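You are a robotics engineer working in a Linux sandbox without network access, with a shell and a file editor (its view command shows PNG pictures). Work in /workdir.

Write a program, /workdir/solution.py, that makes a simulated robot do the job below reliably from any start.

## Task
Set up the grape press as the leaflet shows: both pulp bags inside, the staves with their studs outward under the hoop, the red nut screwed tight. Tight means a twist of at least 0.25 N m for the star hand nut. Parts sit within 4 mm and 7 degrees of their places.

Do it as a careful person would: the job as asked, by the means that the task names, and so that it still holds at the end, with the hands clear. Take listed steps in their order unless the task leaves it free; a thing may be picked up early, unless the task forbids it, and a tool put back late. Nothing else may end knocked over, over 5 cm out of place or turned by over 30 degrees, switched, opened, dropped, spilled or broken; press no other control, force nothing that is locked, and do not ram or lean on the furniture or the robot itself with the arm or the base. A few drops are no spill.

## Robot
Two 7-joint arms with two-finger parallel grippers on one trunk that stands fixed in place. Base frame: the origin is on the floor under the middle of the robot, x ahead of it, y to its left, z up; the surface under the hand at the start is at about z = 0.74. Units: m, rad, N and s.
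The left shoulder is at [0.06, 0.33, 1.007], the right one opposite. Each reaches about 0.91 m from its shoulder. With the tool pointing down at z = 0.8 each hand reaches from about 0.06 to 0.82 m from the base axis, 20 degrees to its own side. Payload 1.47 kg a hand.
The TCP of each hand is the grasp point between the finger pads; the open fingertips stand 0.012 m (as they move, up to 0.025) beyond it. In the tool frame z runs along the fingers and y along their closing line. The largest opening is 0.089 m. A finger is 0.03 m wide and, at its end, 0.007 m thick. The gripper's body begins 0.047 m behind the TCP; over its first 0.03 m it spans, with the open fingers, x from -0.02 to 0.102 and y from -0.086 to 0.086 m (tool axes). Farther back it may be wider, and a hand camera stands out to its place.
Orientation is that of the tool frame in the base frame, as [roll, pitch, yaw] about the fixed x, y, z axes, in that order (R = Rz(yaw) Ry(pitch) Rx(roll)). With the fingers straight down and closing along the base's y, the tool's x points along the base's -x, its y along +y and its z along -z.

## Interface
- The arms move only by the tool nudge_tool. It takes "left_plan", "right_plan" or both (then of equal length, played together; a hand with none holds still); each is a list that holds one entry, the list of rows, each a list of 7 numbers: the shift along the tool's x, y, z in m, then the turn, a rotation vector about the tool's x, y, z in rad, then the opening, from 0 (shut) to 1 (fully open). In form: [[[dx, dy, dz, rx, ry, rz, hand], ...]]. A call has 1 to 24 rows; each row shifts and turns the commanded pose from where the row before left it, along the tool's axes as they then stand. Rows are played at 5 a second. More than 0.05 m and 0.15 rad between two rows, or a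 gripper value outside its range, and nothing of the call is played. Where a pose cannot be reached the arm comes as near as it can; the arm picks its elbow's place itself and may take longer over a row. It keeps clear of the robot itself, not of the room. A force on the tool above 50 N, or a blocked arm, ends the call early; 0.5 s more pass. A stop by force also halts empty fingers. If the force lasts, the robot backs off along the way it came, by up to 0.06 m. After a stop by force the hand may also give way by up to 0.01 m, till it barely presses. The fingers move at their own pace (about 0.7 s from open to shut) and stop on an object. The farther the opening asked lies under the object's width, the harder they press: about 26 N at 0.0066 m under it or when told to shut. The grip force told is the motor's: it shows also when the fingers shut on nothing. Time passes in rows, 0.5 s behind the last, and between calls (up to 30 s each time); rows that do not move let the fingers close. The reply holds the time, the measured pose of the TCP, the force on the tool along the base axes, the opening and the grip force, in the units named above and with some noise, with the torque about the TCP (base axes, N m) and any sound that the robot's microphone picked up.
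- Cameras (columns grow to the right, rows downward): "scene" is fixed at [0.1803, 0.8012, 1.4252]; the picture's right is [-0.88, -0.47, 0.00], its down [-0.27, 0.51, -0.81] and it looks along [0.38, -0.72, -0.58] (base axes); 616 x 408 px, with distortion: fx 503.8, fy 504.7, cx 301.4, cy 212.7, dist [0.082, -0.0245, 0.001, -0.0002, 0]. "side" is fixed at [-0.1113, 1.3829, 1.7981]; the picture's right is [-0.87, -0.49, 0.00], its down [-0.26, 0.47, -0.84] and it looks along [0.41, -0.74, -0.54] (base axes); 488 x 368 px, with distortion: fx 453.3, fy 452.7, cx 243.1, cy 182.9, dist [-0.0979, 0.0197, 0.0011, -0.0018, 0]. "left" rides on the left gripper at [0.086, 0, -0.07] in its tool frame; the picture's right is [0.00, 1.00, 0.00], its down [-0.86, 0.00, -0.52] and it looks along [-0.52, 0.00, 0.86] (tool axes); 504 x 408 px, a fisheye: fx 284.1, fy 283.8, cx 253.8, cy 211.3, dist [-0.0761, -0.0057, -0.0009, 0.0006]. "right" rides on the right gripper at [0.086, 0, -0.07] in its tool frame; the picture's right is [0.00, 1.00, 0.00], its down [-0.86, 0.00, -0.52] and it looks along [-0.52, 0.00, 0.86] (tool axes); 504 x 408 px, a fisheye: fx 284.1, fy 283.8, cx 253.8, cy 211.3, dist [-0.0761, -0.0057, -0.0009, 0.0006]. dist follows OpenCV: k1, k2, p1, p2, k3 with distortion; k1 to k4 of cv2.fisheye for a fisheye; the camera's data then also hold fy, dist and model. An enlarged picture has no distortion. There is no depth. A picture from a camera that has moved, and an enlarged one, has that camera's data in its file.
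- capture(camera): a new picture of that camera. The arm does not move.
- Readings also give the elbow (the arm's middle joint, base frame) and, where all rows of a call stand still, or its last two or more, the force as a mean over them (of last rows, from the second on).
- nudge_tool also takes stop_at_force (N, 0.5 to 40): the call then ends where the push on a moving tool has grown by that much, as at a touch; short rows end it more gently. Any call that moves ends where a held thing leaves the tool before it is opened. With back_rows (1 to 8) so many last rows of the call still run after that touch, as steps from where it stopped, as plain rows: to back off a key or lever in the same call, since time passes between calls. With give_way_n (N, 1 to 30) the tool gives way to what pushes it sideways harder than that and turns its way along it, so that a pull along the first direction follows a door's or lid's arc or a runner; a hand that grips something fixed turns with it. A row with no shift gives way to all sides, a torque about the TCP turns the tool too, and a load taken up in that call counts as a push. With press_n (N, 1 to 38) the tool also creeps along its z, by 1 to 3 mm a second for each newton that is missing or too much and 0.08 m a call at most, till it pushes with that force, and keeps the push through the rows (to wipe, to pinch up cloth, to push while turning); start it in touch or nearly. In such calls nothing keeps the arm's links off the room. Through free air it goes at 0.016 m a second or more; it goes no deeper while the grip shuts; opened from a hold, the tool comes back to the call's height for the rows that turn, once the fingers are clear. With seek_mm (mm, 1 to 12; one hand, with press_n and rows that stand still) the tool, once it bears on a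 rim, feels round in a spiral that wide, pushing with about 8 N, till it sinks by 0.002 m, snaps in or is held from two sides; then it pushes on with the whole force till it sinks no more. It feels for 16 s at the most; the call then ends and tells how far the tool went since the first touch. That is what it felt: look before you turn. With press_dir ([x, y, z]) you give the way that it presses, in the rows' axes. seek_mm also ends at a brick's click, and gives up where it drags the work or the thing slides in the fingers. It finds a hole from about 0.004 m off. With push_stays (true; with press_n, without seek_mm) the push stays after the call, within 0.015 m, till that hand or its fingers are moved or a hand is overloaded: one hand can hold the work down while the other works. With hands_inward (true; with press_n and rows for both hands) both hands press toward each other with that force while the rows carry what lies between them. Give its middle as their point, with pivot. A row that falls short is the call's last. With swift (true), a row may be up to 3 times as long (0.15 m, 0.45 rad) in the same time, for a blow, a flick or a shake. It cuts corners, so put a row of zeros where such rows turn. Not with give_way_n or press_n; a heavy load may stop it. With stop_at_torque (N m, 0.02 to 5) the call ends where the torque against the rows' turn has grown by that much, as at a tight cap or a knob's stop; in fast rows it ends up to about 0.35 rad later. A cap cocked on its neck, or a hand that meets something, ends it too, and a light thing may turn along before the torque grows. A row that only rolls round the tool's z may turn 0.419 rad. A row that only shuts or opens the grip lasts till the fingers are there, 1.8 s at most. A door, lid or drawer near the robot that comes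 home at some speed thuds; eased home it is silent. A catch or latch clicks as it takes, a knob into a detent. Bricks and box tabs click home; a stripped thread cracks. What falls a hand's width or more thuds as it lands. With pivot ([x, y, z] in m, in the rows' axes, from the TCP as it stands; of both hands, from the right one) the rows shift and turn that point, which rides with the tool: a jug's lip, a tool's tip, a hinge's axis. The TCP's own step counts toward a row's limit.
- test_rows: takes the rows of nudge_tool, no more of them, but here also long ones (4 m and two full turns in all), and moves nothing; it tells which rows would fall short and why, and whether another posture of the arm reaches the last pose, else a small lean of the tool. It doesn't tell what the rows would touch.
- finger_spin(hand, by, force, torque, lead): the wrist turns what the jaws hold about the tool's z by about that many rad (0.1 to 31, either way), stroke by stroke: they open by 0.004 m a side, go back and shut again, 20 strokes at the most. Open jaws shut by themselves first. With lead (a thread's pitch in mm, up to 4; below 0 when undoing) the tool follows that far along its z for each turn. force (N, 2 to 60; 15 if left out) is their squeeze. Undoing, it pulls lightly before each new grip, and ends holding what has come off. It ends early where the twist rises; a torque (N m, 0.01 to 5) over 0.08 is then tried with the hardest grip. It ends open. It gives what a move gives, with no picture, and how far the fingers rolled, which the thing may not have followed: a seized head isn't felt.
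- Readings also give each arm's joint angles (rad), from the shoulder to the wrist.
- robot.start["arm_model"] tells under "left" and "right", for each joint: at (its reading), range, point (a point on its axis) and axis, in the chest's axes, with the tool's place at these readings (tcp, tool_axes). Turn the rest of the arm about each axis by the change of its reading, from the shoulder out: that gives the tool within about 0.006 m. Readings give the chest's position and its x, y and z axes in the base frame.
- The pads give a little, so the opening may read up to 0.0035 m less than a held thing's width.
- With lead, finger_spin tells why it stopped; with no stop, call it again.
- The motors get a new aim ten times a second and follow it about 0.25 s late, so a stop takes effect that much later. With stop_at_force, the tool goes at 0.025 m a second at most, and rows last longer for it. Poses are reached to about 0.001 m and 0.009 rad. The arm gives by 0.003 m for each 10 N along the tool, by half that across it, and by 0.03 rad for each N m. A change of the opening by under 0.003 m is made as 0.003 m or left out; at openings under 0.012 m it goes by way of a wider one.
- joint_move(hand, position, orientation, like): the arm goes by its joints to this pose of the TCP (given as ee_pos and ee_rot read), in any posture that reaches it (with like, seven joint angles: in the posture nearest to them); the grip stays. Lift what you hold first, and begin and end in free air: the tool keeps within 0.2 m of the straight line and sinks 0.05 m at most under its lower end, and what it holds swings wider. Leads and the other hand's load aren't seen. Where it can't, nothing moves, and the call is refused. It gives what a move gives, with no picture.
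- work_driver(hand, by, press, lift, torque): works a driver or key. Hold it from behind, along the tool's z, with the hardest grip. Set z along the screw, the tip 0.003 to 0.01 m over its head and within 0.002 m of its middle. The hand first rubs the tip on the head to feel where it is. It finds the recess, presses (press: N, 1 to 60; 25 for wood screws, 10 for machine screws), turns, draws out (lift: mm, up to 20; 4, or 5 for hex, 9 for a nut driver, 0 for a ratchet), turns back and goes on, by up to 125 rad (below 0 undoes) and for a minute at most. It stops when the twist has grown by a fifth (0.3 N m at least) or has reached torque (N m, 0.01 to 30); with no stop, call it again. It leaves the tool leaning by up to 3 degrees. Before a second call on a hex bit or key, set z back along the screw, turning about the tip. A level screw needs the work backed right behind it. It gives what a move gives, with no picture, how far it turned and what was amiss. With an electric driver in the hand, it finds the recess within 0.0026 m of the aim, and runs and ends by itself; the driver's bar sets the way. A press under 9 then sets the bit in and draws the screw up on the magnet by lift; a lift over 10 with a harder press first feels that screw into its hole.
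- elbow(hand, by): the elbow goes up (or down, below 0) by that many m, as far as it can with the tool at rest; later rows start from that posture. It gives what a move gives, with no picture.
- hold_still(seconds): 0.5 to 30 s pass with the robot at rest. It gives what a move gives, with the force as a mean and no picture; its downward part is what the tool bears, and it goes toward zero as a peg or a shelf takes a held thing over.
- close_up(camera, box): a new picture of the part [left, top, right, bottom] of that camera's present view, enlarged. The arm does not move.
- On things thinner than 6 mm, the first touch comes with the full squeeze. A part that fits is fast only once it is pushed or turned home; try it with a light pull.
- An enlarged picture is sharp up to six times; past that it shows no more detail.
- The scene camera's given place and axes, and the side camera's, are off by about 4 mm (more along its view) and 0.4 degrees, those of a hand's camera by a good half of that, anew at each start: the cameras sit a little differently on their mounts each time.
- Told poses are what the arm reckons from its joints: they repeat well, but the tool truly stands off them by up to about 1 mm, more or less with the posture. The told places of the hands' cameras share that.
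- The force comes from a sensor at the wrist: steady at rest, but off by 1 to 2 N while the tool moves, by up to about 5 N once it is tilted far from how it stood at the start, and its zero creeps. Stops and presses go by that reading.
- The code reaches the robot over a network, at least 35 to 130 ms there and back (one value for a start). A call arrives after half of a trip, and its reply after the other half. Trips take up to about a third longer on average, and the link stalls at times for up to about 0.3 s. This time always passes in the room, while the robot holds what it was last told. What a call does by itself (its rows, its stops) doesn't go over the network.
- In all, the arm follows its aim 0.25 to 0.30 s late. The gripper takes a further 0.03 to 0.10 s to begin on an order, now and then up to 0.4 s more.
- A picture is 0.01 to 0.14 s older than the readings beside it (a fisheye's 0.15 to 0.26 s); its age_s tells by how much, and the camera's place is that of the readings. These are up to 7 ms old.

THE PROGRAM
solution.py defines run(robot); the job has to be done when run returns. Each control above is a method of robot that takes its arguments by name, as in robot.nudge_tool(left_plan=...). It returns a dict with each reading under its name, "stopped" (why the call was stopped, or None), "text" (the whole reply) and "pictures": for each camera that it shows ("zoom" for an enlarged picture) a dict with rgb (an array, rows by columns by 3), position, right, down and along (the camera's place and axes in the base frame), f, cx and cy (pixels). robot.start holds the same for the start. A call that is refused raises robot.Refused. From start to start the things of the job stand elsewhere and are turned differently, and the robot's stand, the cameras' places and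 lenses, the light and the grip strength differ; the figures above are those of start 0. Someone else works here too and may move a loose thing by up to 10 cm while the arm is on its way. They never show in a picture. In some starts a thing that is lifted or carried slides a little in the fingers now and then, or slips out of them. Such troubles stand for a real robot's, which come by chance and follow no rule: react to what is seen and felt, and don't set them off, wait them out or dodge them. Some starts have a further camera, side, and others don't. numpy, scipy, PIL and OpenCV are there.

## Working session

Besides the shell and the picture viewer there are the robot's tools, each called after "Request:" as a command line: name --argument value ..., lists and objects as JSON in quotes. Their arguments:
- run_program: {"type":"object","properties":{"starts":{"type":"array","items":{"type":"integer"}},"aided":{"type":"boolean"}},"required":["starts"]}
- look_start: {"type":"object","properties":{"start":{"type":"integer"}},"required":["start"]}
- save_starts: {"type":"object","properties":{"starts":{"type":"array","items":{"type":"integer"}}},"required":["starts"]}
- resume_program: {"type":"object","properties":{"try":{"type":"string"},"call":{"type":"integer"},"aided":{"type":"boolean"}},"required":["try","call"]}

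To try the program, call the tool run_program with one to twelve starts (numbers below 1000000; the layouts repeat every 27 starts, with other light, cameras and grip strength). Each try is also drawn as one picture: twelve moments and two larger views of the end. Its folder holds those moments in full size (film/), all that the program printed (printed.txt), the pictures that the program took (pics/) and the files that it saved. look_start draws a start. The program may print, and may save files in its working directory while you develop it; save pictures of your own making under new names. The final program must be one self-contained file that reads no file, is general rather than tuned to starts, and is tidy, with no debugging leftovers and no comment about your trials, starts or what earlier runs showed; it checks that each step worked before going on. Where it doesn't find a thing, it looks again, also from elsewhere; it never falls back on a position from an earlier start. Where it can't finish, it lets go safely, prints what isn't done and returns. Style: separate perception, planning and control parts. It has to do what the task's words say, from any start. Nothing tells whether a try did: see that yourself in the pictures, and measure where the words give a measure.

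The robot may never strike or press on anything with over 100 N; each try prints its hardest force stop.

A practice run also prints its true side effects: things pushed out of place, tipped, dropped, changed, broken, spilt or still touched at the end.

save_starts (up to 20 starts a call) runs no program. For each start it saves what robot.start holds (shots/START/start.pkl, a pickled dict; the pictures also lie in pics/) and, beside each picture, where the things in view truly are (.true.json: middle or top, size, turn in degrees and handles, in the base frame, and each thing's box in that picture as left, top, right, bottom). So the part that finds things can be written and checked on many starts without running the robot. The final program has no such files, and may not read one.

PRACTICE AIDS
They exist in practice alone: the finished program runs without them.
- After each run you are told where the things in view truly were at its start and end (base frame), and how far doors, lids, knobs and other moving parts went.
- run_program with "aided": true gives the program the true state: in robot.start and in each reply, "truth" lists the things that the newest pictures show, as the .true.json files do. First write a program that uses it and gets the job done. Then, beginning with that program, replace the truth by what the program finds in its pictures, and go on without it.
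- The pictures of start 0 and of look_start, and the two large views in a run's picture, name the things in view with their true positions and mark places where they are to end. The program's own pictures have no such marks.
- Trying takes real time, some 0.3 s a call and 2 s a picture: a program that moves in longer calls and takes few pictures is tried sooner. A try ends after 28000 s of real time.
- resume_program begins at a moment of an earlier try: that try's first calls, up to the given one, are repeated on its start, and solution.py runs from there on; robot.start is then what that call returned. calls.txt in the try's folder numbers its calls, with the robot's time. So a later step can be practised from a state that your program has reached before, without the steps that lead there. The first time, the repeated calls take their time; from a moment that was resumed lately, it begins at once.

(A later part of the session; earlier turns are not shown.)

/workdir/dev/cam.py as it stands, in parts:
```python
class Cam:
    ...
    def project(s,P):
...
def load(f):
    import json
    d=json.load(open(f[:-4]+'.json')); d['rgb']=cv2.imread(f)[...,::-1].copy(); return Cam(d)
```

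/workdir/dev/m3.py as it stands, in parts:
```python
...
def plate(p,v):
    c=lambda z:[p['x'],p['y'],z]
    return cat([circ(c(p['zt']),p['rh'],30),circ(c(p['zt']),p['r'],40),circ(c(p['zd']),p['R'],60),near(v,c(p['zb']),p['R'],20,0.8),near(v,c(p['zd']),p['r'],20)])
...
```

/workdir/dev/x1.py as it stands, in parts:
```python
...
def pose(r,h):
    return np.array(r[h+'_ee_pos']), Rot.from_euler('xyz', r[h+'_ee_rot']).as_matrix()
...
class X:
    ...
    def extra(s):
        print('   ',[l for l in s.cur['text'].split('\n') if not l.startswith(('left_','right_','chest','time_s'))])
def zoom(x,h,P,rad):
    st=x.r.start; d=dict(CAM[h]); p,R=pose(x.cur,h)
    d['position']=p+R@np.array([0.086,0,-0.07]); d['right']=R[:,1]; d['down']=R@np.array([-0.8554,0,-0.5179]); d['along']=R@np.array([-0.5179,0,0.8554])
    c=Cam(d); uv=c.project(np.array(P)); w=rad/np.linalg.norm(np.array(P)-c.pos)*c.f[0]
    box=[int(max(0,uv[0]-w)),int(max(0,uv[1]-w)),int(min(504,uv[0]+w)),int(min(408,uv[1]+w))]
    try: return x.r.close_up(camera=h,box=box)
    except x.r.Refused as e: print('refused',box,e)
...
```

View /workdir/v/a.png

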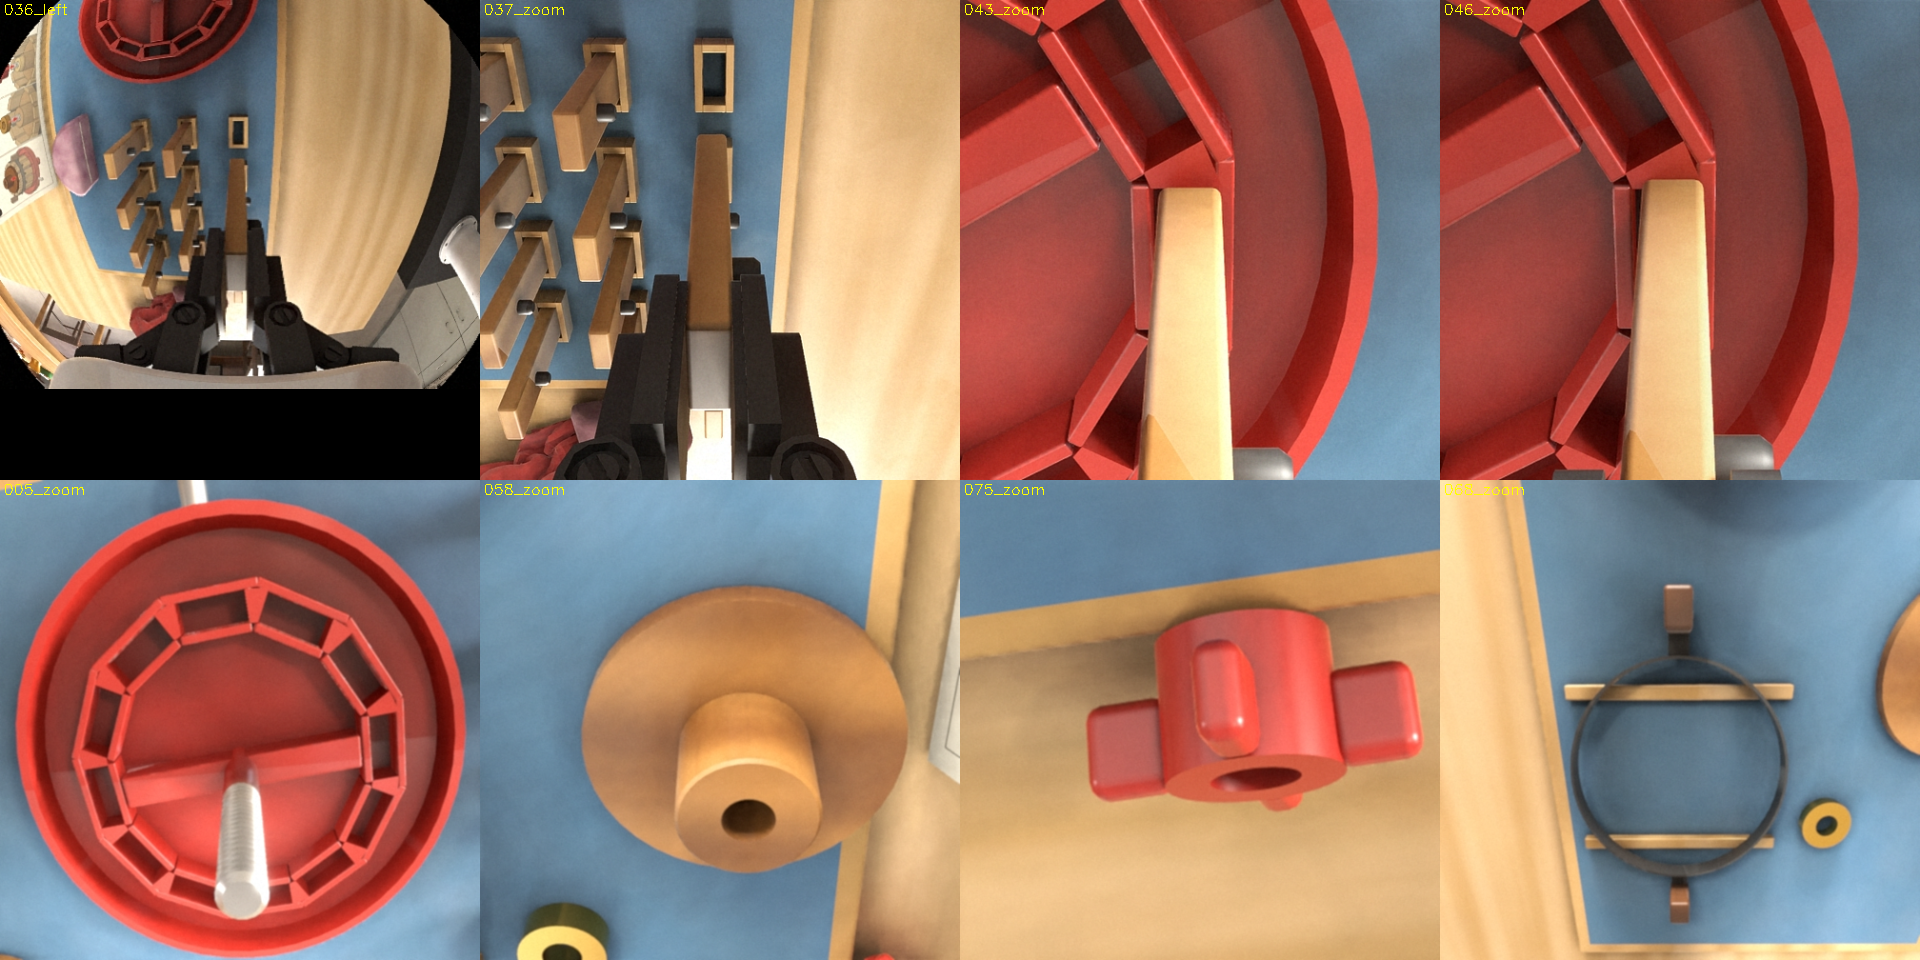

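```bash
cd /workdir; cat > dev/data.py <<'E'
import glob,json,pickle,numpy as np,cv2
def truth(l):
    t=json.load(open(glob.glob(f'/workdir/shots/{l}/pics/*scene.true.json')[0])); return t
def pic(f):
    d=json.load(open(f[:-4]+'.json')); d['rgb']=cv2.imread(f)[...,::-1].copy(); return d
def survey(l):
    r=glob.glob(f'/workdir/runs/0[01][901]_start{l+27}')[0]
    return [pic(r+'/pics/'+n+'.png') for n in ('004_left','006_right','007_zoom')]
E
cd dev; python3 - <<'E'
from data import *
from fit import *
t=truth(3); print(json.dumps(t)[:1500])
E
```

```text
{"time_s": 0.0, "things": [{"name": "grape press pan", "centre": [0.595, -0.02, 0.831], "size": [0.188, 0.209, 0.158], "yaw": -90.0, "tilt": 0, "foot_top_z": [0.752, 0.91], "box": [234, 190, 320, 266]}, {"name": "grape pulp bag", "centre": [0.749, 0.306, 0.779], "size": [0.096, 0.04, 0.055], "yaw": -167.0, "tilt": 0, "foot_top_z": [0.752, 0.807], "box": [250, 107, 278, 138]}, {"name": "grape pulp bag", "centre": [0.709, 0.179, 0.779], "size": [0.096, 0.04, 0.055], "yaw": 14.0, "tilt": 0, "foot_top_z": [0.752, 0.807], "box": [264, 144, 295, 177]}, {"name": "press stave", "centre": [0.526, 0.3, 0.799], "size": [0.025, 0.018, 0.095], "yaw": -90.0, "tilt": 0, "foot_top_z": [0.752, 0.847], "box": [184, 133, 197, 163]}, {"name": "press stave", "centre": [0.526, 0.245, 0.799], "size": [0.025, 0.018, 0.095], "yaw": -90.0, "tilt": 0, "foot_top_z": [0.752, 0.847], "box": [193, 146, 205, 176]}, {"name": "press stave", "centre": [0.526, 0.19, 0.799], "size": [0.025, 0.018, 0.095], "yaw": -90.0, "tilt": 0, "foot_top_z": [0.752, 0.847], "box": [203, 160, 214, 190]}, {"name": "press stave", "centre": [0.526, 0.135, 0.799], "size": [0.025, 0.018, 0.095], "yaw": -90.0, "tilt": 0, "foot_top_z": [0.752, 0.847], "box": [213, 175, 225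, 206]}, {"name": "press stave", "centre": [0.581, 0.3, 0.799], "size": [0.025, 0.018, 0.095], "yaw": -90.0, "tilt": 0, "foot_top_z": [0.752, 0.847], "box": [205, 124, 218, 155]}, {"name": "press stave", "centre": [0.581, 0.245, 0.799], "size": [0.025, 0.018, 0.095],
```

```bash
cd /workdir/dev; cat > c1.py <<'E'
from data import *
from fit import *
import collections
S=collections.defaultdict(list)
for l in range(27):
    T=truth(l)['things']; p=np.array(T[0]['centre'])+[.0105,0,0]; p[2]=0
    L,R,Z=[Cam(d) for d in survey(l)]
    def samp(name,c,P,r=1):
        u=c.project(np.array(P)).round().astype(int)
        if 3<u[0]<500 and 3<u[1]<400: S[name].append(c.rgb[u[1]-r:u[1]+r+1,u[0]-r:u[0]+r+1].reshape(-1,3).mean(0))
    samp('mat',R,p+[.08,-.11,.752]); samp('mat',L,p+[-.1,.36,.752])
    samp('pan',L if p[1]>0 else R,p+[.03,0,.775]); samp('table',L,p+[.3,.4,.74]); samp('table',R,p+[-.18,-.24,.74])
    samp('plate',R,p+[.138-.035,-.177,.762]); samp('stave',L,p+[.035,.265,.847],0)
    samp('leaflet',R,p+[.215,-.19,.77],0)
    for t in T[1:3]: samp('bag',L,np.array(t['centre'])+[0,0,.02])
for k,v in S.items():
    v=np.array(v); a=np.log(v[:,0]/v[:,1]); b=np.log(v[:,2]/v[:,1])
    print(k,len(v),'G',np.percentile(v[:,1],[0,50,100]).round(),'r/g',np.percentile(a,[0,10,50,90,100]).round(2),'b/g',np.percentile(b,[0,10,50,90,100]).round(2))
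E
python3 c1.py
python3 - <<'E'
import sys; sys.path.insert(0,'/workdir/dev')
from data import *
ims=[]
for l in (0,1,4,6,10,17,22,24,26):
    z=survey(l)[2]['rgb'].astype(np.float32); z=cv2.GaussianBlur(z,(0,0),1.2)+4
    a=np.log(z[...,0]/z[...,1]); b=np.log(z[...,2]/z[...,1])
    f=lambda x:cv2.resize(x,(220,220),interpolation=cv2.INTER_AREA)
    ims.append(np.vstack([f(z[...,::-1].clip(0,255).astype(np.uint8)),f(cv2.applyColorMap(((a+.5)/2*255).clip(0,255).astype(np.uint8),cv2.COLORMAP_TURBO)),f(cv2.applyColorMap(((b+1.5)/2*255).clip(0,255).astype(np.uint8),cv2.COLORMAP_TURBO))]))
cv2.imwrite('/workdir/v/a.png',np.hstack(ims))
E
```

```text
mat 54 G [ 26.  73. 130.] r/g [-0.37 -0.32 -0.26 -0.03  0.24] b/g [-0.4   0.03  0.16  0.24  0.29]
pan 27 G [23. 36. 72.] r/g [0.67 0.72 0.79 1.   1.1 ] b/g [-0.28 -0.16 -0.12 -0.04 -0.02]
table 54 G [ 90. 133. 199.] r/g [0.09 0.15 0.2  0.25 0.28] b/g [-0.41 -0.38 -0.32 -0.26 -0.23]
plate 27 G [27. 45. 67.] r/g [0.31 0.32 0.38 0.47 0.52] b/g [-0.74 -0.51 -0.41 -0.29 -0.26]
stave 27 G [ 68.  91. 128.] r/g [0.09 0.27 0.31 0.36 0.42] b/g [-0.56 -0.48 -0.42 -0.35 -0.15]
leaflet 27 G [ 87. 147. 188.] r/g [-0.02  0.    0.06  0.13  0.17] b/g [-0.27 -0.2  -0.11 -0.05 -0.02]
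bag 54 G [ 64.  91. 123.] r/g [0.22 0.25 0.32 0.38 0.44] b/g [-0.03  0.    0.05  0.12  0.16]
```

View /workdir/v/a.png

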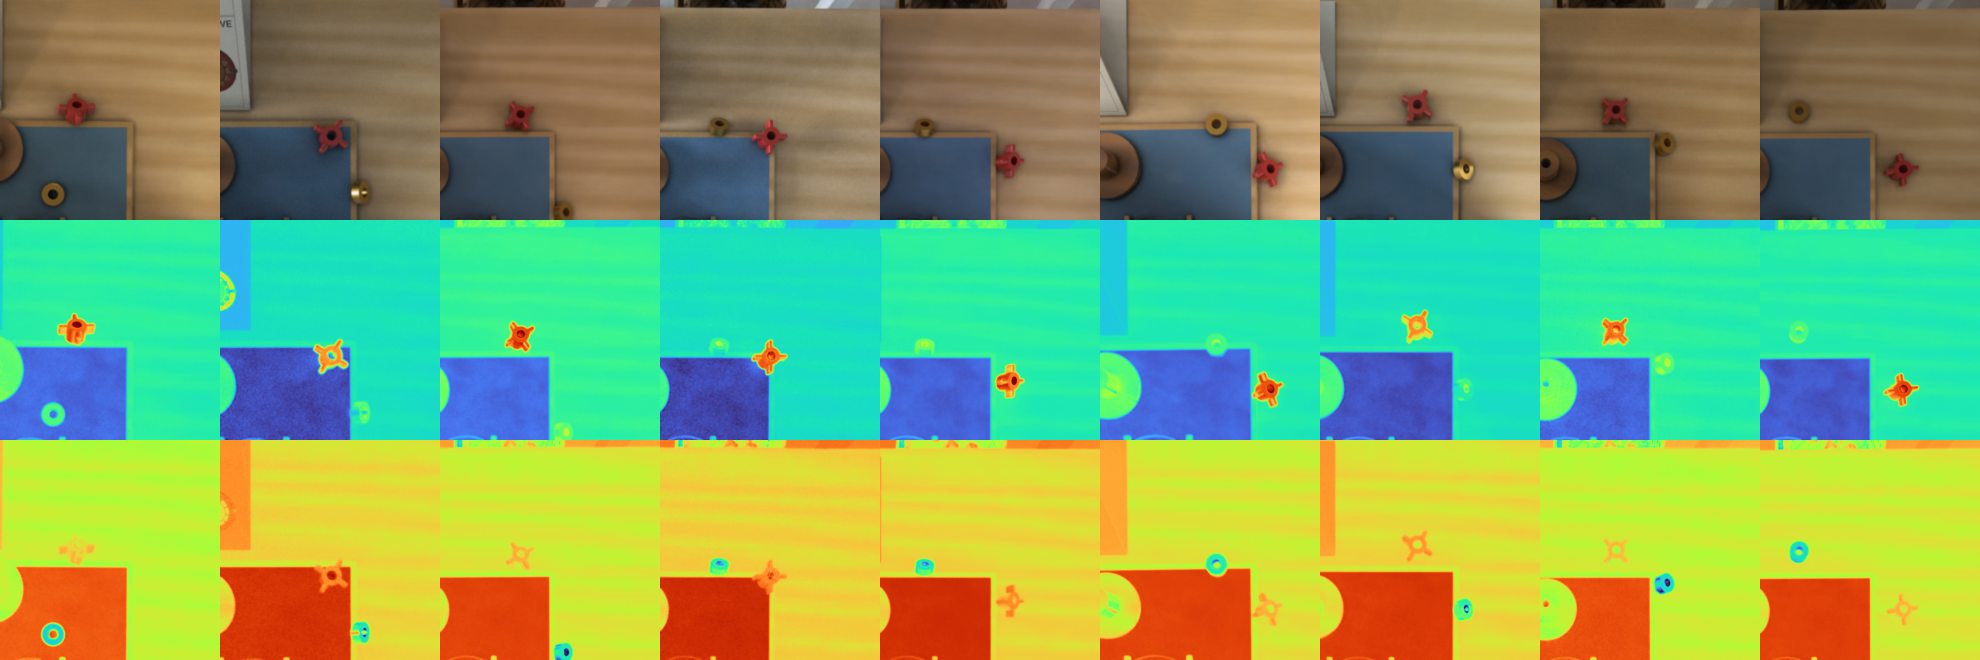

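```bash
cd /workdir; cat dev/x1.py dev/cam.py > solution.py; cat >> solution.py <<'E'
def run(robot):
    x=X(robot); h='left'
    p,R=pose(x.cur,h); print(p)
    def show(tag):
        c=x.cur; print(tag,((np.array(c[h+'_ee_pos'])-p)@R*1000).round(1),(Rot.from_matrix(R.T@pose(c,h)[1]).as_rotvec()*1000).round(0),'F',(np.array(c[h+'_force'])@R).round(1),'M',(np.array(c[h+'_moment'])@R).round(3),c['time_s'],c['stopped'],round(time.time()-t0,1))
    t0=time.time()
    def row(d,n=1,still=2,**kw):
        x.cur=robot.nudge_tool(left_plan=[[[float(v)/1000/n for v in d]+[0,0,0,0]]*n+[[0]*7]*still],**kw); show(str(d))
    row([0,0,0])
    for i in range(5): row([0,0,1])
    zoom(x,h,p+R@[0,0,0.08],0.04)
    for i in range(3): row([0,1,0])
    zoom(x,h,p+R@[0,0,0.08],0.04)
    for i in range(3): row([1,0,0])
    zoom(x,h,p+R@[0,0,0.08],0.04)
    row([0,0,-5]); row([-3,-3,0])
    zoom(x,h,p+R@[0,0,0.08],0.04)
    row([0,0,3])
    pts=[np.zeros(2)]+[min(3.0,0.3*(k+1))*np.array([np.cos(k*1.05),np.sin(k*1.05)]) for k in range(21)]+[np.zeros(2)]*3
    rows=[[float(v)/1000 for v in b-a]+[0]*5 for a,b in zip(pts,pts[1:])]
    x.cur=robot.nudge_tool(left_plan=[rows],press_n=2.5); show('wiggle'); x.extra()
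    zoom(x,h,p+R@[0,0,0.08],0.04)
E
```

```text
(no output)
```

Request:
resume_program --try "007_start0" --call 34

```text
start 0: the program ran to its end; ended at 74 s after 21 calls; force stops 0; side effects: must stave is still touched; picture: runs/012_start0/film.png
truly, at the start (base frame, m): grape press pan middle [0.595, -0.02, 0.831], turned -90.0 degrees; grape pulp bag middle [0.598, 0.419, 0.766], turned -168.0 degrees; grape pulp bag middle [0.732, 0.145, 0.779], turned -90.0 degrees; press stave middle [0.526, 0.3, 0.799], turned -90.0 degrees; press stave middle [0.526, 0.245, 0.799], turned -90.0 degrees; press stave middle [0.526, 0.19, 0.799], turned -90.0 degrees; press stave middle [0.526, 0.135, 0.799], turned -90.0 degrees; press stave middle [0.581, 0.3, 0.799], turned -90.0 degrees; press stave middle [0.581, 0.245, 0.799], turned -90.0 degrees; press stave middle [0.581, 0.19, 0.799], turned -90.0 degrees; press stave middle [0.581, 0.135, 0.799], turned -90.0 degrees; press stave middle [0.636, 0.3, 0.799], turned -90.0 degrees; press stave middle [0.636, 0.245, 0.799], turned -90.0 degrees; press stave middle [0.636, 0.19, 0.799], turned -90.0 degrees; press stave middle [0.636, 0.135, 0.799], turned -90.0 degrees; press hoop middle [0.57, -0.26, 0.778], turned -90.0 degrees
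truly, at the end (base frame, m): grape press pan middle [0.595, -0.02, 0.831], turned -90.0 degrees; grape pulp bag middle [0.598, 0.419, 0.766], turned -168.0 degrees; grape pulp bag middle [0.732, 0.145, 0.779], turned -90.0 degrees; press stave middle [0.526, 0.3, 0.799], turned -90.0 degrees; press stave middle [0.526, 0.245, 0.799], turned -90.0 degrees; press stave middle [0.526, 0.19, 0.799], turned -90.0 degrees; press stave middle [0.636, 0.037, 0.838], turned 150.0 degrees; press stave middle [0.581, 0.3, 0.799], turned -90.0 degrees; press stave middle [0.581, 0.245, 0.799], turned -90.0 degrees; press stave middle [0.581, 0.19, 0.799], turned -90.0 degrees; press stave middle [0.581, 0.135, 0.799], turned -90.0 degrees; press stave middle [0.636, 0.3, 0.799], turned -90.0 degrees; press stave middle [0.636, 0.245, 0.799], turned -90.0 degrees; press stave middle [0.636, 0.19, 0.799], turned -90.0 degrees; press stave middle [0.636, 0.135, 0.799], turned -90.0 degrees; press hoop middle [0.57, -0.26, 0.778], turned -90.0 degrees
[0.6354 0.0325 0.9028]
[0, 0, 0] [-0.   0.1 -0.3] [0. 0. 0.] F [-0.1  0.1  0.1] M [0.015 0.026 0.   ] 50.2 None 3.1
[0, 0, 1] [-0.   0.1  0.8] [0. 0. 0.] F [-0.1 -0.   0.4] M [0.001 0.022 0.   ] 51.4 None 6.3
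[0, 0, 1] [ 0.1 -0.1  1.8] [-0.  0. -1.] F [-0.1 -0.1  0.2] M [0.005 0.009 0.   ] 52.6 None 8.7
[0, 0, 1] [0.1 0.3 3. ] [0. 0. 0.] F [-0.2 -0.1  0.1] M [-0.002  0.036  0.   ] 53.9 None 11.1
[0, 0, 1] [-0.  -0.1  3.8] [0. 0. 0.] F [ 0.2  0.1 -0.1] M [ 0.026 -0.015 -0.   ] 55.1 None 14.6
[0, 0, 1] [-0.2 -0.1  3.8] [-0.  0. -1.] F [ 0.1  0.  -2.2] M [0.006 0.031 0.   ] 56.4 None 20.6
[0, 1, 0] [0.2 0.7 4. ] [ 3. -2. -0.] F [-0.3 -1.  -2.7] M [ 0.137 -0.022  0.01 ] 57.7 None 28.3
[0, 1, 0] [-0.4  1.4  4.1] [5. 2. 0.] F [ 1.  -1.6 -3.1] M [0.153 0.084 0.02 ] 59.0 None 34.1
[0, 1, 0] [-0.   2.1  3.9] [7. 2. 2.] F [ 0.7 -2.1 -2.9] M [0.224 0.066 0.03 ] 60.2 None 40.2
[1, 0, 0] [0.2 2.2 3.9] [7. 0. 0.] F [ 0.  -2.1 -2.6] M [ 0.187 -0.017  0.01 ] 61.6 None 47.0
[1, 0, 0] [1.4 3.4 3.5] [-0. -3. -1.] F [-0.5 -0.2 -2.4] M [-0.019 -0.093 -0.   ] 62.8 None 53.0
[1, 0, 0] [2.6 3.1 3.9] [-0. -3. -1.] F [-0.9 -0.2 -2.6] M [-0.033 -0.096 -0.   ] 64.0 None 59.6
[0, 0, -5] [2.6 3.1 0.1] [0. 0. 0.] F [ 0.1 -0.2  0.2] M [-0.027 -0.007  0.   ] 65.4 None 65.6
[-3, -3, 0] [-0.6  0.2 -0.2] [-0.  0. -2.] F [ 0.  -0.1  0.1] M [-0.009  0.005  0.   ] 66.6 None 69.1
[0, 0, 3] [-0.3 -0.1  2.9] [0. 0. 0.] F [0.1 0.2 0. ] M [ 0.031 -0.006 -0.   ] 68.0 None 73.5
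wiggle [-0.3  0.4  7.6] [ 3.  0. -8.] F [-0.7 -0.5 -0.3] M [ 0.037 -0.114 -0.   ] 73.4 None 98.3
    ["left joints allow a turn about the tool's z of: [6.283, 0.0]"]
```

```bash
mkdir -p /workdir/src; cd /workdir
cat > src/a_base.py <<'E'
"""Sets up the grape press: pulp bags, staves, hoop, plate, washer and star nut.

The parts of this file, in order: geometry, the kit, perception, planning, control, the job.
Poses are 4 x 4 matrices in the robot's base frame; units are m, rad, N and s.
"""
import copy
import itertools

import cv2
import numpy as np
from scipy.ndimage import map_coordinates
from scipy.optimize import least_squares, linear_sum_assignment
from scipy.spatial import ConvexHull
from scipy.spatial.transform import Rotation


class Trouble(Exception):
    """A step did not work, and the job cannot go on."""


class Dropped(Exception):
    """What the hand carried has left it."""


# ======================================================================================
# Geometry
# ======================================================================================

DEG = np.pi / 180
UP = np.array([0.0, 0.0, 1.0])
FINGERS_DOWN = np.diag([1.0, -1.0, -1.0, 1.0])
inverse = np.linalg.inv
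norm = np.linalg.norm


def shift(x=0.0, y=0.0, z=0.0):
    pose = np.eye(4)
    pose[:3, 3] = x, y, z
    return pose


def spin(x=0.0, y=0.0, z=0.0):
    """The turn with this rotation vector."""
    pose = np.eye(4)
    pose[:3, :3] = cv2.Rodrigues(np.array([x, y, z], float))[0]
    return pose


def offset(values):
    """A shift and a rotation vector, six numbers, as a pose."""
    return shift(*values[:3]) @ spin(*values[3:6])


def turn_of(pose):
    return Rotation.from_matrix(pose[:3, :3]).as_rotvec()


def place(pose, points):
    return np.asarray(points, float) @ pose[:3, :3].T + pose[:3, 3]


def moved(pose, by):
    return shift(*by) @ pose


def turned(pose, by, about=None):
    """The pose turned by a rotation vector in base axes, about a point or its own origin."""
    about = pose[:3, 3] if about is None else np.asarray(about)
    return shift(*about) @ spin(*by) @ shift(*-about) @ pose


def unit(vector):
    return vector / (norm(vector, axis=-1, keepdims=True) + 1e-12)


def wrap(angle, period=2 * np.pi):
    return (angle + period / 2) % period - period / 2


def bearing(vector):
    return np.arctan2(vector[1], vector[0])


def swing(a, b):
    """The rotation vector of the least turn that takes direction a to direction b."""
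    axis = np.cross(a, b)
    return unit(axis) * np.arctan2(norm(axis), a @ b)


def tilt_of(pose):
    return np.arccos(np.clip(pose[2, 2], -1, 1))


def levelled(pose):
    return turned(pose, swing(pose[:3, 2], UP))


def tool_pose(position, heading, pitch=0.0):
    """Fingers down, the camera on the side of `heading`, the fingers leaning toward it by `pitch`."""
    return shift(*position) @ spin(z=heading) @ FINGERS_DOWN @ spin(y=pitch)


def lean_and_heading(tool):
    lean = swing(-UP, tool[:3, 2])
    return lean, bearing((spin(*-lean) @ tool)[:3, 0])


def circle(radius, z, count=48):
    angles = np.linspace(0, 2 * np.pi, count, endpoint=False)
    return np.stack([radius * np.cos(angles), radius * np.sin(angles), np.full(count, z)], 1)


class Solid:
    """A box, or an upright cylinder, by the pose of its middle and its half sizes."""

    def __init__(self, pose, half, is_round=False):
        self.pose, self.half, self.is_round = pose, np.array(half, float), is_round

    def at(self, pose):
        return Solid(pose @ self.pose, self.half, self.is_round)

    def distance(self, points):
        local = np.abs((points - self.pose[:3, 3]) @ self.pose[:3, :3])
        if self.is_round:
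            beyond = np.stack([np.hypot(local[..., 0], local[..., 1]), local[..., 2]], -1) - self.half[1:]
        else:
            beyond = local - self.half
        return norm(np.maximum(beyond, 0), axis=-1) + np.minimum(beyond.max(-1), 0)

    def surface(self, spacing):
        grid = np.meshgrid(*[np.linspace(-h, h, int(2 * h / spacing) + 2) for h in self.half])
        points = np.stack(grid, -1).reshape(-1, 3)
        points = points[(np.abs(points) > self.half - 1e-9).any(1)]
        if self.is_round:
            flat = points[:, :2]
            points[:, :2] = unit(flat) * np.abs(flat).max(1, keepdims=True)
        return place(self.pose, points)


def box(x, y, z):
    """The box that spans these three ranges."""
    low, high = np.sort(np.array([x, y, z], float)).T
    return Solid(shift(*(low + high) / 2), (high - low) / 2)


def cylinder(radius, bottom, top):
    return Solid(shift(z=(bottom + top) / 2), (radius, radius, (top - bottom) / 2), True)


def clearance(points, solids, far=0.03):
    """The least distance from the points to the solids, `far` at most."""
    middle = (points.min(0) + points.max(0)) / 2
    extent = norm(points.max(0) - middle)
    return min([far] + [s.distance(points).min() for s in solids if s.distance(middle) < extent + far])

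E
cat > src/b_kit.py <<'E'

# ======================================================================================
# The kit: sizes of the parts, and the places that the leaflet gives them
# ======================================================================================
# The press frame lies on the mat under the spindle. The spout points along its -x and
# the rib runs along its y. A part's frame lies in the middle of its underside.

TABLE_Z = 0.74
BOARD_THICKNESS = 0.012
MAT_Z = TABLE_Z + BOARD_THICKNESS
BOARD_X, BOARD_Y = (-0.120, 0.180), (-0.395, 0.395)

PAN_RADIUS, PAN_RIM_INSIDE, PAN_HEIGHT, PAN_FLOOR = 0.0935, 0.089, 0.040, 0.026
SOCKET_RADIUS, SOCKET_HALF_DEPTH, SOCKET_HALF_WIDTH, RING_OUTSIDE = 0.0605, 0.0056, 0.0131, 0.069
SPINDLE_RADIUS, SPINDLE_TOP = 0.006, 0.158
SOCKET_STEPS = ([60, 30, 0, -30, -60, -90], [90, 120, 150, 180, 210, 240])

STAVE_THICKNESS, STAVE_WIDTH, STAVE_HEIGHT, STUD_HEIGHT = 0.010, 0.025, 0.095, 0.065
RACK_X, RACK_Y = (-0.075, -0.020, 0.035), (0.155, 0.210, 0.265, 0.320)
RACK_HEIGHT = 0.015

BAG_THICKNESS, BAG_LENGTH, BAG_HEIGHT = 0.040, 0.096, 0.055
BAG_FROM_SPINDLE = 0.029

HOOP_RADIUS, HOOP_BAND, HANDLE_RADIUS, HANDLE_TOP, HOOP_ON_BARS = 0.0705, 0.012, 0.090, 0.036, 0.008
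PLATE_RADIUS, PLATE_DISC, HUB_RADIUS, PLATE_HEIGHT, HOLE_RADIUS = 0.052, 0.010, 0.021, 0.045, 0.0075
WASHER_RADIUS, WASHER_HEIGHT = 0.017, 0.012
NUT_RADIUS, NUT_HEIGHT, WING_RADIUS, WING_THICKNESS, WING_BOTTOM = 0.016, 0.026, 0.029, 0.008, 0.008
NUT_TORQUE = 0.25


def socket_pose(press, azimuth):
    """Where a stave stands in its socket; the stave's x is the way its stud points."""
    return press @ spin(z=azimuth * DEG) @ shift(SOCKET_RADIUS, 0, PAN_FLOOR)


def pocket_pose(press, side):
    """Where a bag stands, beyond the rib (side 0) or before it (1); its x is toward its round side."""
    return press @ spin(z=side * np.pi) @ shift(BAG_FROM_SPINDLE, 0, PAN_FLOOR)


def bag_corners():
    radius = (BAG_LENGTH ** 2 / 4 + BAG_THICKNESS ** 2) / (2 * BAG_THICKNESS)
    arc = np.linspace(-1, 1, 21) * np.arcsin(BAG_LENGTH / 2 / radius)
    return np.array([[radius * (np.cos(a) - 1) + BAG_THICKNESS / 2, radius * np.sin(a), z]
                     for a in arc for z in (0, BAG_HEIGHT)])


def pair(half):
    return -half, half


WINGS = [box(pair(WING_RADIUS), pair(WING_THICKNESS / 2), (WING_BOTTOM, NUT_HEIGHT)).at(spin(z=a))
         for a in (0, np.pi / 2)]

SOLIDS = {
    "stave": [box(pair(STAVE_THICKNESS / 2), pair(STAVE_WIDTH / 2), (0, STAVE_HEIGHT)),
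              box((0, 0.013), pair(0.004), (STUD_HEIGHT - 0.004, STUD_HEIGHT + 0.004))],
    "bag": [box((-0.02, x), pair(y), (0, BAG_HEIGHT))
            for x, y in ((-0.008, 0.048), (0.004, 0.040), (0.013, 0.031), (0.020, 0.018))],
    "hoop": [box((HOOP_RADIUS - 0.002, HOOP_RADIUS + 0.002), pair(0.019), (0, HOOP_BAND)).at(spin(z=k * 30 * DEG))
             for k in range(12)]
    + [box(pair(0.007), (s * HANDLE_RADIUS - 0.008, s * HANDLE_RADIUS + 0.008), (0, HANDLE_TOP)) for s in (1, -1)],
    "plate": [cylinder(PLATE_RADIUS, 0, PLATE_DISC), cylinder(HUB_RADIUS, 0, PLATE_HEIGHT)],
    "washer": [cylinder(WASHER_RADIUS, 0, WASHER_HEIGHT)],
    "nut": [cylinder(NUT_RADIUS, 0, NUT_HEIGHT)] + WINGS,
}

CORNERS = {
    "pan": np.vstack([circle(PAN_RADIUS, 0.012), circle(PAN_RADIUS, PAN_HEIGHT)]),
    "stave": SOLIDS["stave"][0].surface(1.0),
    "bag": bag_corners(),
    "hoop": np.vstack([s.surface(1.0) for s in SOLIDS["hoop"]]),
    "plate": np.vstack([circle(PLATE_RADIUS, 0), circle(PLATE_RADIUS, PLATE_DISC), circle(HUB_RADIUS, PLATE_HEIGHT)]),
    "washer": np.vstack([circle(WASHER_RADIUS, 0), circle(WASHER_RADIUS, WASHER_HEIGHT)]),
    "nut": np.vstack([circle(NUT_RADIUS, 0), circle(NUT_RADIUS, NUT_HEIGHT)] + [w.surface(1.0) for w in WINGS]),
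}


class Part:
    """A loose part and where it is believed to be."""

    def __init__(self, kind, pose):
        self.kind, self.pose = kind, pose

    def solids(self):
        return [s.at(self.pose) for s in SOLIDS[self.kind]]

    def corners(self):
        return place(self.pose, CORNERS[self.kind])

    def middle(self):
        return place(self.pose, [0, 0, CORNERS[self.kind][:, 2].max() / 2])

E
cat > src/c_see.py <<'E'

# ======================================================================================
# Perception
# ======================================================================================

TABLE_TINT = np.array([0.20, -0.32])  # log(red / green) and log(blue / green) of the table top


class Camera:
    """A pinhole or fisheye lens at a pose; x is the picture's right, y its down."""

    def __init__(self, picture):
        u, _, vt = np.linalg.svd(np.array([picture[k] for k in ("right", "down", "along")], float).T)
        self.pose = shift(*picture["position"])
        self.pose[:3, :3] = u @ vt
        self.focal = np.array([picture["f"], picture.get("fy", picture["f"])])
        self.centre = np.array([picture["cx"], picture["cy"]])
        self.fisheye = picture["dist"] if picture.get("model") == "fisheye" else None
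        self.size = np.array(picture["rgb"].shape[1::-1])

    def at(self, pose):
        other = copy.copy(self)
        other.pose = pose
        return other

    def stretch(self, angle):
        return 1 + sum(k * angle ** (2 * i + 2) for i, k in enumerate(self.fisheye))

    def project(self, points):
        local = (np.asarray(points, float) - self.pose[:3, 3]) @ self.pose[:3, :3]
        if self.fisheye is None:
            return local[..., :2] / np.maximum(local[..., 2:], 1e-6) * self.focal + self.centre
        angle = np.minimum(np.arctan2(norm(local[..., :2], axis=-1, keepdims=True), local[..., 2:]), 1.6)
        return unit(local[..., :2]) * angle * self.stretch(angle) * self.focal + self.centre

    def rays(self, pixels):
        flat = (np.asarray(pixels, float) - self.centre) / self.focal
        radius = norm(flat, axis=-1, keepdims=True)
        angle = np.arctan(radius)
        if self.fisheye is not None:
            for _ in range(15):
                angle = radius / self.stretch(angle)
        return np.concatenate([unit(flat) * np.sin(angle), np.cos(angle)], -1) @ self.pose[:3, :3].T

    def on_level(self, pixels, z):
        rays = self.rays(pixels)
        return self.pose[:3, 3] + rays * (z - self.pose[2, 3]) / np.minimum(rays[..., 2:], -1e-3)

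    def shows(self, pixels, border=4):
        return ((pixels > border) & (pixels < self.size - 1 - border)).all(-1)


class View(Camera):
    """A picture with its camera, corrected for how the camera sits and for its colour cast."""

    def __init__(self, picture, mount_error=np.eye(4), cast=(0.0, 0.0)):
        super().__init__(picture)
        self.pose = self.pose @ mount_error
        gains = np.exp([-cast[0], 0, -cast[1]]).astype(np.float32)
        self.rgb = cv2.GaussianBlur(picture["rgb"].astype(np.float32), (0, 0), 0.9) * gains
        logs = np.log(self.rgb + 2)
        self.warm, self.cool = logs[..., 0] - logs[..., 1], logs[..., 2] - logs[..., 1]

    def mask(self, kind):
        warm, cool, lit = self.warm, self.cool, self.rgb.max(-1) > 14
        if kind in ("pan", "nut"):
            found = (warm > 0.50) & (warm + cool > 0.27)
        elif kind == "washer":
            found = cool + 0.45 * warm < -0.46
        elif kind == "bag":
            found = (warm + cool > 0.13) & (warm > 0.05) & (warm < 0.62) & (cool > 0.35 * warm - 0.24)
        elif kind == "mat":
            found = (warm < -0.08) & (cool > 0.0)
        else:
            found = (warm > 0.08) & (warm < 0.62) & (warm + cool < 0.13)
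        return found & lit

    def sample(self, image, points):
        """The image's values at the points, zero where the picture does not show them."""
        pixels = self.project(points)
        return map_coordinates(image.astype(np.float32), [pixels[..., 1], pixels[..., 0]], order=1)


def colour_cast(view):
    """How far the table top's colour, the commonest warm one in a wide view, is from its usual one."""
    tints = np.stack([view.warm, view.cool], -1)[view.rgb[..., 1] > 50]
    tint = TABLE_TINT
    for reach in (0.22, 0.12, 0.08):
        near = tints[norm(tints - tint, axis=1) < reach]
        tint = np.median(near, 0) if len(near) > 500 else tint
    return tint - TABLE_TINT


def level_grid(frame, xs, ys, z, step):
    x, y = np.meshgrid(np.arange(*xs, step), np.arange(*ys, step), indexing="ij")
    return place(frame, np.stack([x, y, np.full_like(x, z)], -1))


def ring_mean(image, inner, outer):
    """The mean over a ring round each pixel."""
    span = np.arange(-int(outer), int(outer) + 1)
    radius = np.hypot(*np.meshgrid(span, span))
    kernel = ((radius >= inner) & (radius <= outer)).astype(np.float32)
    return cv2.filter2D(image, -1, kernel / kernel.sum(), borderType=cv2.BORDER_CONSTANT)


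def unhidden(camera, points, solids, margin=0.001, skip=0.004):
    """Which points the camera sees past the solids."""
    toward = unit(camera.pose[:3, 3] - points)
    steps = np.arange(skip, 0.13, 0.003)
    samples = points[:, None] + toward[:, None] * steps[:, None]
    free = np.ones(len(points), bool)
    for solid in solids:
        free[free] = solid.distance(samples[free]).min(1) > margin
    return free


# ---------------------------------------------------------------------------- outlines

OUTLINE_DIRECTIONS = circle(1.0, 0.0, 36)[:, :2]


def blobs(view, kind, least_area=12):
    """The pixel outlines of all patches of a kind's colour, the largest first."""
    size = 3 if view.fisheye is not None else 5
    mask = cv2.morphologyEx(view.mask(kind).astype(np.uint8), cv2.MORPH_OPEN, np.ones((size - 1, size - 1), np.uint8),
                            anchor=(-1, -1)) if False else view.mask(kind).astype(np.uint8)
    mask = cv2.morphologyEx(cv2.medianBlur(mask, size), cv2.MORPH_CLOSE, np.ones((size, size), np.uint8))
    found = cv2.findContours(mask, cv2.RETR_EXTERNAL, cv2.CHAIN_APPROX_NONE)[0]
    found = sorted((c for c in found if cv2.contourArea(c) >= least_area), key=cv2.contourArea, reverse=True)
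    return [c[:, 0].astype(np.float32) for c in found]


def extent(pixels):
    return (pixels @ OUTLINE_DIRECTIONS.T).max(0)


def fit_outline(sightings, corners, pose, free=range(6), rounds=25):
    """Fits a body's pose to its convex outlines in some views; gives the pose and the misfit in m."""
    free = list(free)
    seen = []
    for view, outline in sightings:
        farthest = outline[(outline @ OUTLINE_DIRECTIONS.T).argmax(0)]
        scale = norm(pose[:3, 3] - view.pose[:3, 3]) / view.focal[0]
        seen.append((view, extent(outline) + 0.5, scale * view.shows(farthest, 1)))

    def posed(values):
        change = np.zeros(6)
        change[free] = values
        return turned(moved(pose, change[:3]), change[3:])

    def misfit(values):
        points = place(posed(values), corners)
        return np.concatenate([(extent(view.project(points)) - wanted) * scale for view, wanted, scale in seen])

    result = least_squares(misfit, np.zeros(len(free)), loss="soft_l1", f_scale=0.001, max_nfev=rounds,
                           x_scale=np.array([0.01] * 3 + [0.3] * 3)[free], gtol=1e-12, ftol=1e-4)
    return posed(result.x), np.abs(result.fun).mean()


# ------------------------------------------------------------------------------- edges
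# An edge is a row of six numbers: a point and the edge's direction there. Seen from
# the camera, the side on which the chosen colour measure is higher lies to its right.

def line_edges(start, end, count, inset=0.12):
    start, end = np.array(start, float), np.array(end, float)
    points = start + (end - start) * np.linspace(inset, 1 - inset, count)[:, None]
    return np.hstack([points, np.tile(unit(end - start), (count, 1))])


def circle_edges(radius, z, count, higher_inside):
    points = circle(radius, z, count)
    return np.hstack([points, unit(np.cross(UP, points)) * (-1 if higher_inside else 1)])


def place_edges(pose, edges):
    return np.hstack([place(pose, edges[:, :3]), edges[:, 3:] @ pose[:3, :3].T])


def trace_edges(camera, image, edges, reach):
    """Looks across each edge for the steepest step: a rise in a grey image, any change in a coloured one."""
    pixels = camera.project(edges[:, :3])
    along = unit(camera.project(edges[:, :3] + 1e-4 * edges[:, 3:]) - pixels)
    across = np.stack([-along[:, 1], along[:, 0]], 1)
    steps = np.arange(-reach - 1, reach + 1.01, 0.5)
    spots = (pixels[:, None, None] + across[:, None, None] * steps[:, None, None]
             + along[:, None, None] * np.array([-2.0, 0.0, 2.0])[:, None])
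    layers = np.moveaxis(np.atleast_3d(image), 2, 0)
    profile = np.array([map_coordinates(layer, [spots[..., 1], spots[..., 0]], order=1, mode="nearest").mean(-1)
                        for layer in layers])
    slope = profile[..., 2:] - profile[..., :-2]
    slope = slope[0] if image.ndim == 2 else norm(slope, axis=0)
    best = np.clip(slope.argmax(1), 1, slope.shape[1] - 2)
    before, peak, after = (slope[np.arange(len(edges)), best + k] for k in (-1, 0, 1))
    found = steps[1:-1][best] + 0.25 * np.clip((before - after) / np.minimum(before - 2 * peak + after, -1e-6), -2, 2)
    good = (peak > 1.5) & (peak >= before) & (peak >= after) & camera.shows(pixels)
    return pixels + across * found[:, None], across, good


def fit_edges(predict, images, spread, reaches, start=None):
    """Finds the numbers for which predicted edges lie on those in the images.

    predict(numbers) gives a camera and its edges for each image; `spread` tells how far
    from zero each number is expected. Gives the numbers and the share of edges that fit.
    """
    spread = np.array(spread, float)
    numbers = np.zeros(len(spread)) if start is None else np.array(start, float)
    for reach in reaches:
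        traced = [trace_edges(camera, image, edges, reach) for (camera, edges), image in zip(predict(numbers), images)]

        def gaps(values):
            return np.concatenate([((camera.project(edges[:, :3]) - found) * across).sum(1)[good]
                                   for (camera, edges), (found, across, good) in zip(predict(values), traced)])

        gap = gaps(numbers)
        slopes = np.stack([(gaps(numbers + 1e-6 * e) - gap) / 1e-6 for e in np.eye(len(numbers))], 1)
        prior, step = 2.0 / spread ** 2, np.zeros(len(numbers))
        for _ in range(8):
            weights = 1 / (1 + ((gap + slopes @ step) / max(0.6, reach / 3)) ** 2)
            step = -np.linalg.solve(slopes.T @ (slopes * weights[:, None]) + np.diag(prior),
                                    slopes.T @ (weights * gap) + prior * numbers)
        numbers = numbers + step
    shown = sum(camera.shows(camera.project(edges[:, :3])).sum() for camera, edges in predict(numbers))
    return numbers, (np.abs(gap + slopes @ step) < 1.2).sum() / max(shown, 10)


def fit_pose(views, images, edges, pose, spread, reaches):
    """Fits a body's pose to its edges (a set for each view, in the body's frame)."""
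    numbers, share = fit_edges(lambda x: [(v, place_edges(pose @ offset(x), e)) for v, e in zip(views, edges)],
                               images, np.maximum(spread, 1e-7), reaches)
    return pose @ offset(numbers), share


def reaches_for(view, point, doubt):
    """Search widths in pixels that narrow down from a doubt given in m."""
    widest = max(doubt * view.focal[0] / norm(point - view.pose[:3, 3]), 3.0)
    return np.maximum(widest * np.array([1.0, 0.7, 0.45, 0.25, 0.0, 0.0]), 2.5)


# ------------------------------------------------------------------------------ the pan

def pan_edges():
    """The sockets' mouths, the outside of their ring and the rim; the tops are the brighter red."""
    inner, outer, half = SOCKET_RADIUS - SOCKET_HALF_DEPTH, SOCKET_RADIUS + SOCKET_HALF_DEPTH, SOCKET_HALF_WIDTH
    mouth = [[inner, -half, PAN_HEIGHT], [outer, -half, PAN_HEIGHT], [outer, half, PAN_HEIGHT], [inner, half, PAN_HEIGHT]]
    socket = np.vstack([line_edges(mouth[k - 1], mouth[k], 8 if k % 2 == 0 else 4, 0.2) for k in range(4)]
                       + [line_edges([RING_OUTSIDE, half, PAN_HEIGHT], [RING_OUTSIDE, -half, PAN_HEIGHT], 6)])
    return np.vstack([place_edges(spin(z=k * 30 * DEG), socket) for k in range(12)]
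                     + [circle_edges(PAN_RADIUS, PAN_HEIGHT, 120, True), circle_edges(PAN_RIM_INSIDE, PAN_HEIGHT, 120, False)])


PAN_EDGES = pan_edges()


def find_press(views):
    """The press frame, roughly: the red disc that the blue mat surrounds, turned as the mat is."""
    step, best = 0.004, (0.0, None)
    grid = level_grid(np.eye(4), (0.25, 1.05), (-0.75, 0.75), MAT_Z, step)
    mat = np.zeros(grid.shape[:2], np.float32)
    for view in views:
        blue = view.sample(view.mask("mat"), grid)
        red = view.sample(view.mask("pan"), grid + 0.7 * PAN_HEIGHT * UP)
        score = ring_mean(red, 0, PAN_RADIUS / step) * np.minimum(2 * ring_mean(blue, 0.10 / step, 0.125 / step), 1)
        peak = np.unravel_index(score.argmax(), score.shape)
        best = max(best, (score[peak], grid[peak]), key=lambda found: found[0])
        mat = np.maximum(mat, blue)
    if best[0] < 0.5:
        return None
    mat = cv2.morphologyEx((mat > 0.5).astype(np.uint8), cv2.MORPH_OPEN, np.ones((3, 3), np.uint8))
    points = grid[mat > 0][:, :2]
    points = points[(np.abs(points - best[1][:2]) < (0.23, 0.44)).all(1)]
    return shift(*best[1]) @ spin(z=wrap(cv2.minAreaRect(points.astype(np.float32))[2] * DEG, np.pi / 2))


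def calibrate(views, press):
    """From close views of the bare pan: the press frame, and how the camera sits off its told place."""
    outlines = [(v, max(blobs(v, "pan"), key=cv2.contourArea, default=None)) for v in views]
    if any(outline is None for _, outline in outlines):
        return press, np.eye(4), 0.0
    press, _ = fit_outline(outlines, CORNERS["pan"], press, free=(0, 1))

    def predict(x):
        edges = place_edges(press @ shift(*x[:3]) @ spin(z=x[3]), PAN_EDGES)
        return [(view.at(view.pose @ offset(x[4:])), edges) for view in views]

    spread = [0.005, 0.005, 0.00005, 0.02] + [0.002] * 3 + [0.004] * 3
    images = [view.rgb[..., 0] for view in views]
    numbers, share = fit_edges(predict, images, spread, (12, 10, 8, 6, 4, 3, 2.5, 2.5))
    return press @ shift(*numbers[:2]) @ spin(z=numbers[3]), offset(numbers[4:]), share

E
cat > dev/t1.py <<'E'
import sys; sys.path.insert(0,'/workdir/dev')
from data import *
for f in ('a_base','b_kit','c_see'): exec(open(f'/workdir/src/{f}.py').read())
for l in range(27):
    T=truth(l)['things']; p=np.array(T[0]['centre'])+[.0105,0,0]
    V=[View(d) for d in survey(l)[:2]]; C=[colour_cast(v) for v in V]
    V=[View(d,cast=c) for d,c in zip(survey(l),C)]
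    P=find_press(V); print(l,np.round(C,2).tolist(),None if P is None else (((P[:2,3]-p[:2])*1000).round(),round(bearing(P[:,0])/DEG,1)),T[0]['yaw']+90)
V=[View(pic('/workdir/runs/006_start0/pics/%03d_zoom.png'%i)) for i in (5,9,12,16,19,22,26,29)]
P,E,s=calibrate(V,shift(.612,-.01,MAT_Z)); print(P[:3,3],bearing(P[:,0]),E[:3,3]*1000,turn_of(E)*1000,s)
E
python3 dev/t1.py
```

```text
0 [[0.05, -0.11], [0.04, -0.1]] (array([  5., -26.]), np.float64(-0.4)) 0.0
1 [[-0.02, 0.05], [-0.04, 0.04]] (array([  8., -14.]), np.float64(0.0)) 0.0
2 [[0.01, -0.04], [-0.0, -0.02]] (array([-1., -4.]), np.float64(0.0)) 0.0
3 [[0.04, -0.07], [0.06, -0.09]] (array([  9., -18.]), np.float64(0.0)) 0.0
4 [[0.13, -0.06], [0.07, -0.02]] (array([-1., -8.]), np.float64(0.0)) 0.0
5 [[0.01, 0.0], [0.01, -0.03]] (array([ 3., -4.]), np.float64(0.4)) 0.0
6 [[-0.04, 0.05], [-0.05, 0.07]] (array([3., 0.]), np.float64(0.0)) 0.0
7 [[0.05, -0.05], [0.04, -0.01]] (array([-5.,  8.]), np.float64(0.0)) 0.0
8 [[-0.01, 0.04], [0.01, 0.02]] (array([ 8., -3.]), np.float64(0.4)) 0.0
9 [[0.02, -0.06], [0.05, -0.08]] (array([-1.,  0.]), np.float64(0.0)) 0.0
10 [[-0.01, 0.03], [0.03, 0.05]] (array([11., -8.]), np.float64(0.0)) 0.0
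11 [[0.04, -0.04], [0.0, -0.02]] (array([-1., -8.]), np.float64(0.0)) 0.0
12 [[0.0, 0.0], [-0.03, 0.03]] (array([-1.,  4.]), np.float64(0.0)) 0.0
13 [[0.04, -0.02], [0.08, -0.03]] (array([ 3., -4.]), np.float64(0.0)) 0.0
14 [[0.07, -0.04], [0.01, -0.03]] (array([  5., -22.]), np.float64(0.0)) 0.0
15 [[0.01, -0.06], [0.02, -0.03]] (array([ 3., -3.]), np.float64(0.0)) 0.0
16 [[-0.05, -0.05], [0.04, -0.1]] (array([-5., -4.]), np.float64(0.3)) 0.0
17 [[0.05, -0.03], [0.02, -0.01]] (array([-1.,  7.]), np.float64(0.6)) 0.0
18 [[0.01, -0.04], [-0.02, -0.03]] (array([-3., 10.]), np.float64(0.0)) 0.0
19 [[-0.01, -0.02], [0.01, -0.02]] (array([  5., -18.]), np.float64(0.0)) 0.0
20 [[0.06, -0.04], [0.04, -0.04]] (array([ 3., -5.]), np.float64(0.7)) 1.0
21 [[0.02, -0.02], [0.02, -0.04]] (array([ 3., -8.]), np.float64(0.0)) 0.0
22 [[-0.03, 0.02], [-0.04, 0.02]] (array([-1.,  4.]), np.float64(0.0)) 0.0
23 [[0.03, -0.03], [0.02, -0.02]] (array([3., 3.]), np.float64(0.0)) 0.0
24 [[0.04, -0.08], [0.03, -0.07]] (array([3., 0.]), np.float64(0.0)) 0.0
25 [[-0.0, -0.03], [0.02, -0.04]] (array([ 3., -8.]), np.float64(0.0)) 0.0
26 [[0.0, -0.03], [0.02, -0.03]] (array([ 3., -4.]), np.float64(0.0)) 0.0
[ 0.60491097 -0.02042529  0.752     ] -0.006162206875820572 [-0.27925054 -2.78024981 -2.9628267 ] [-3.73368738 -0.36938497  4.81090754] 0.6272088567170534
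```

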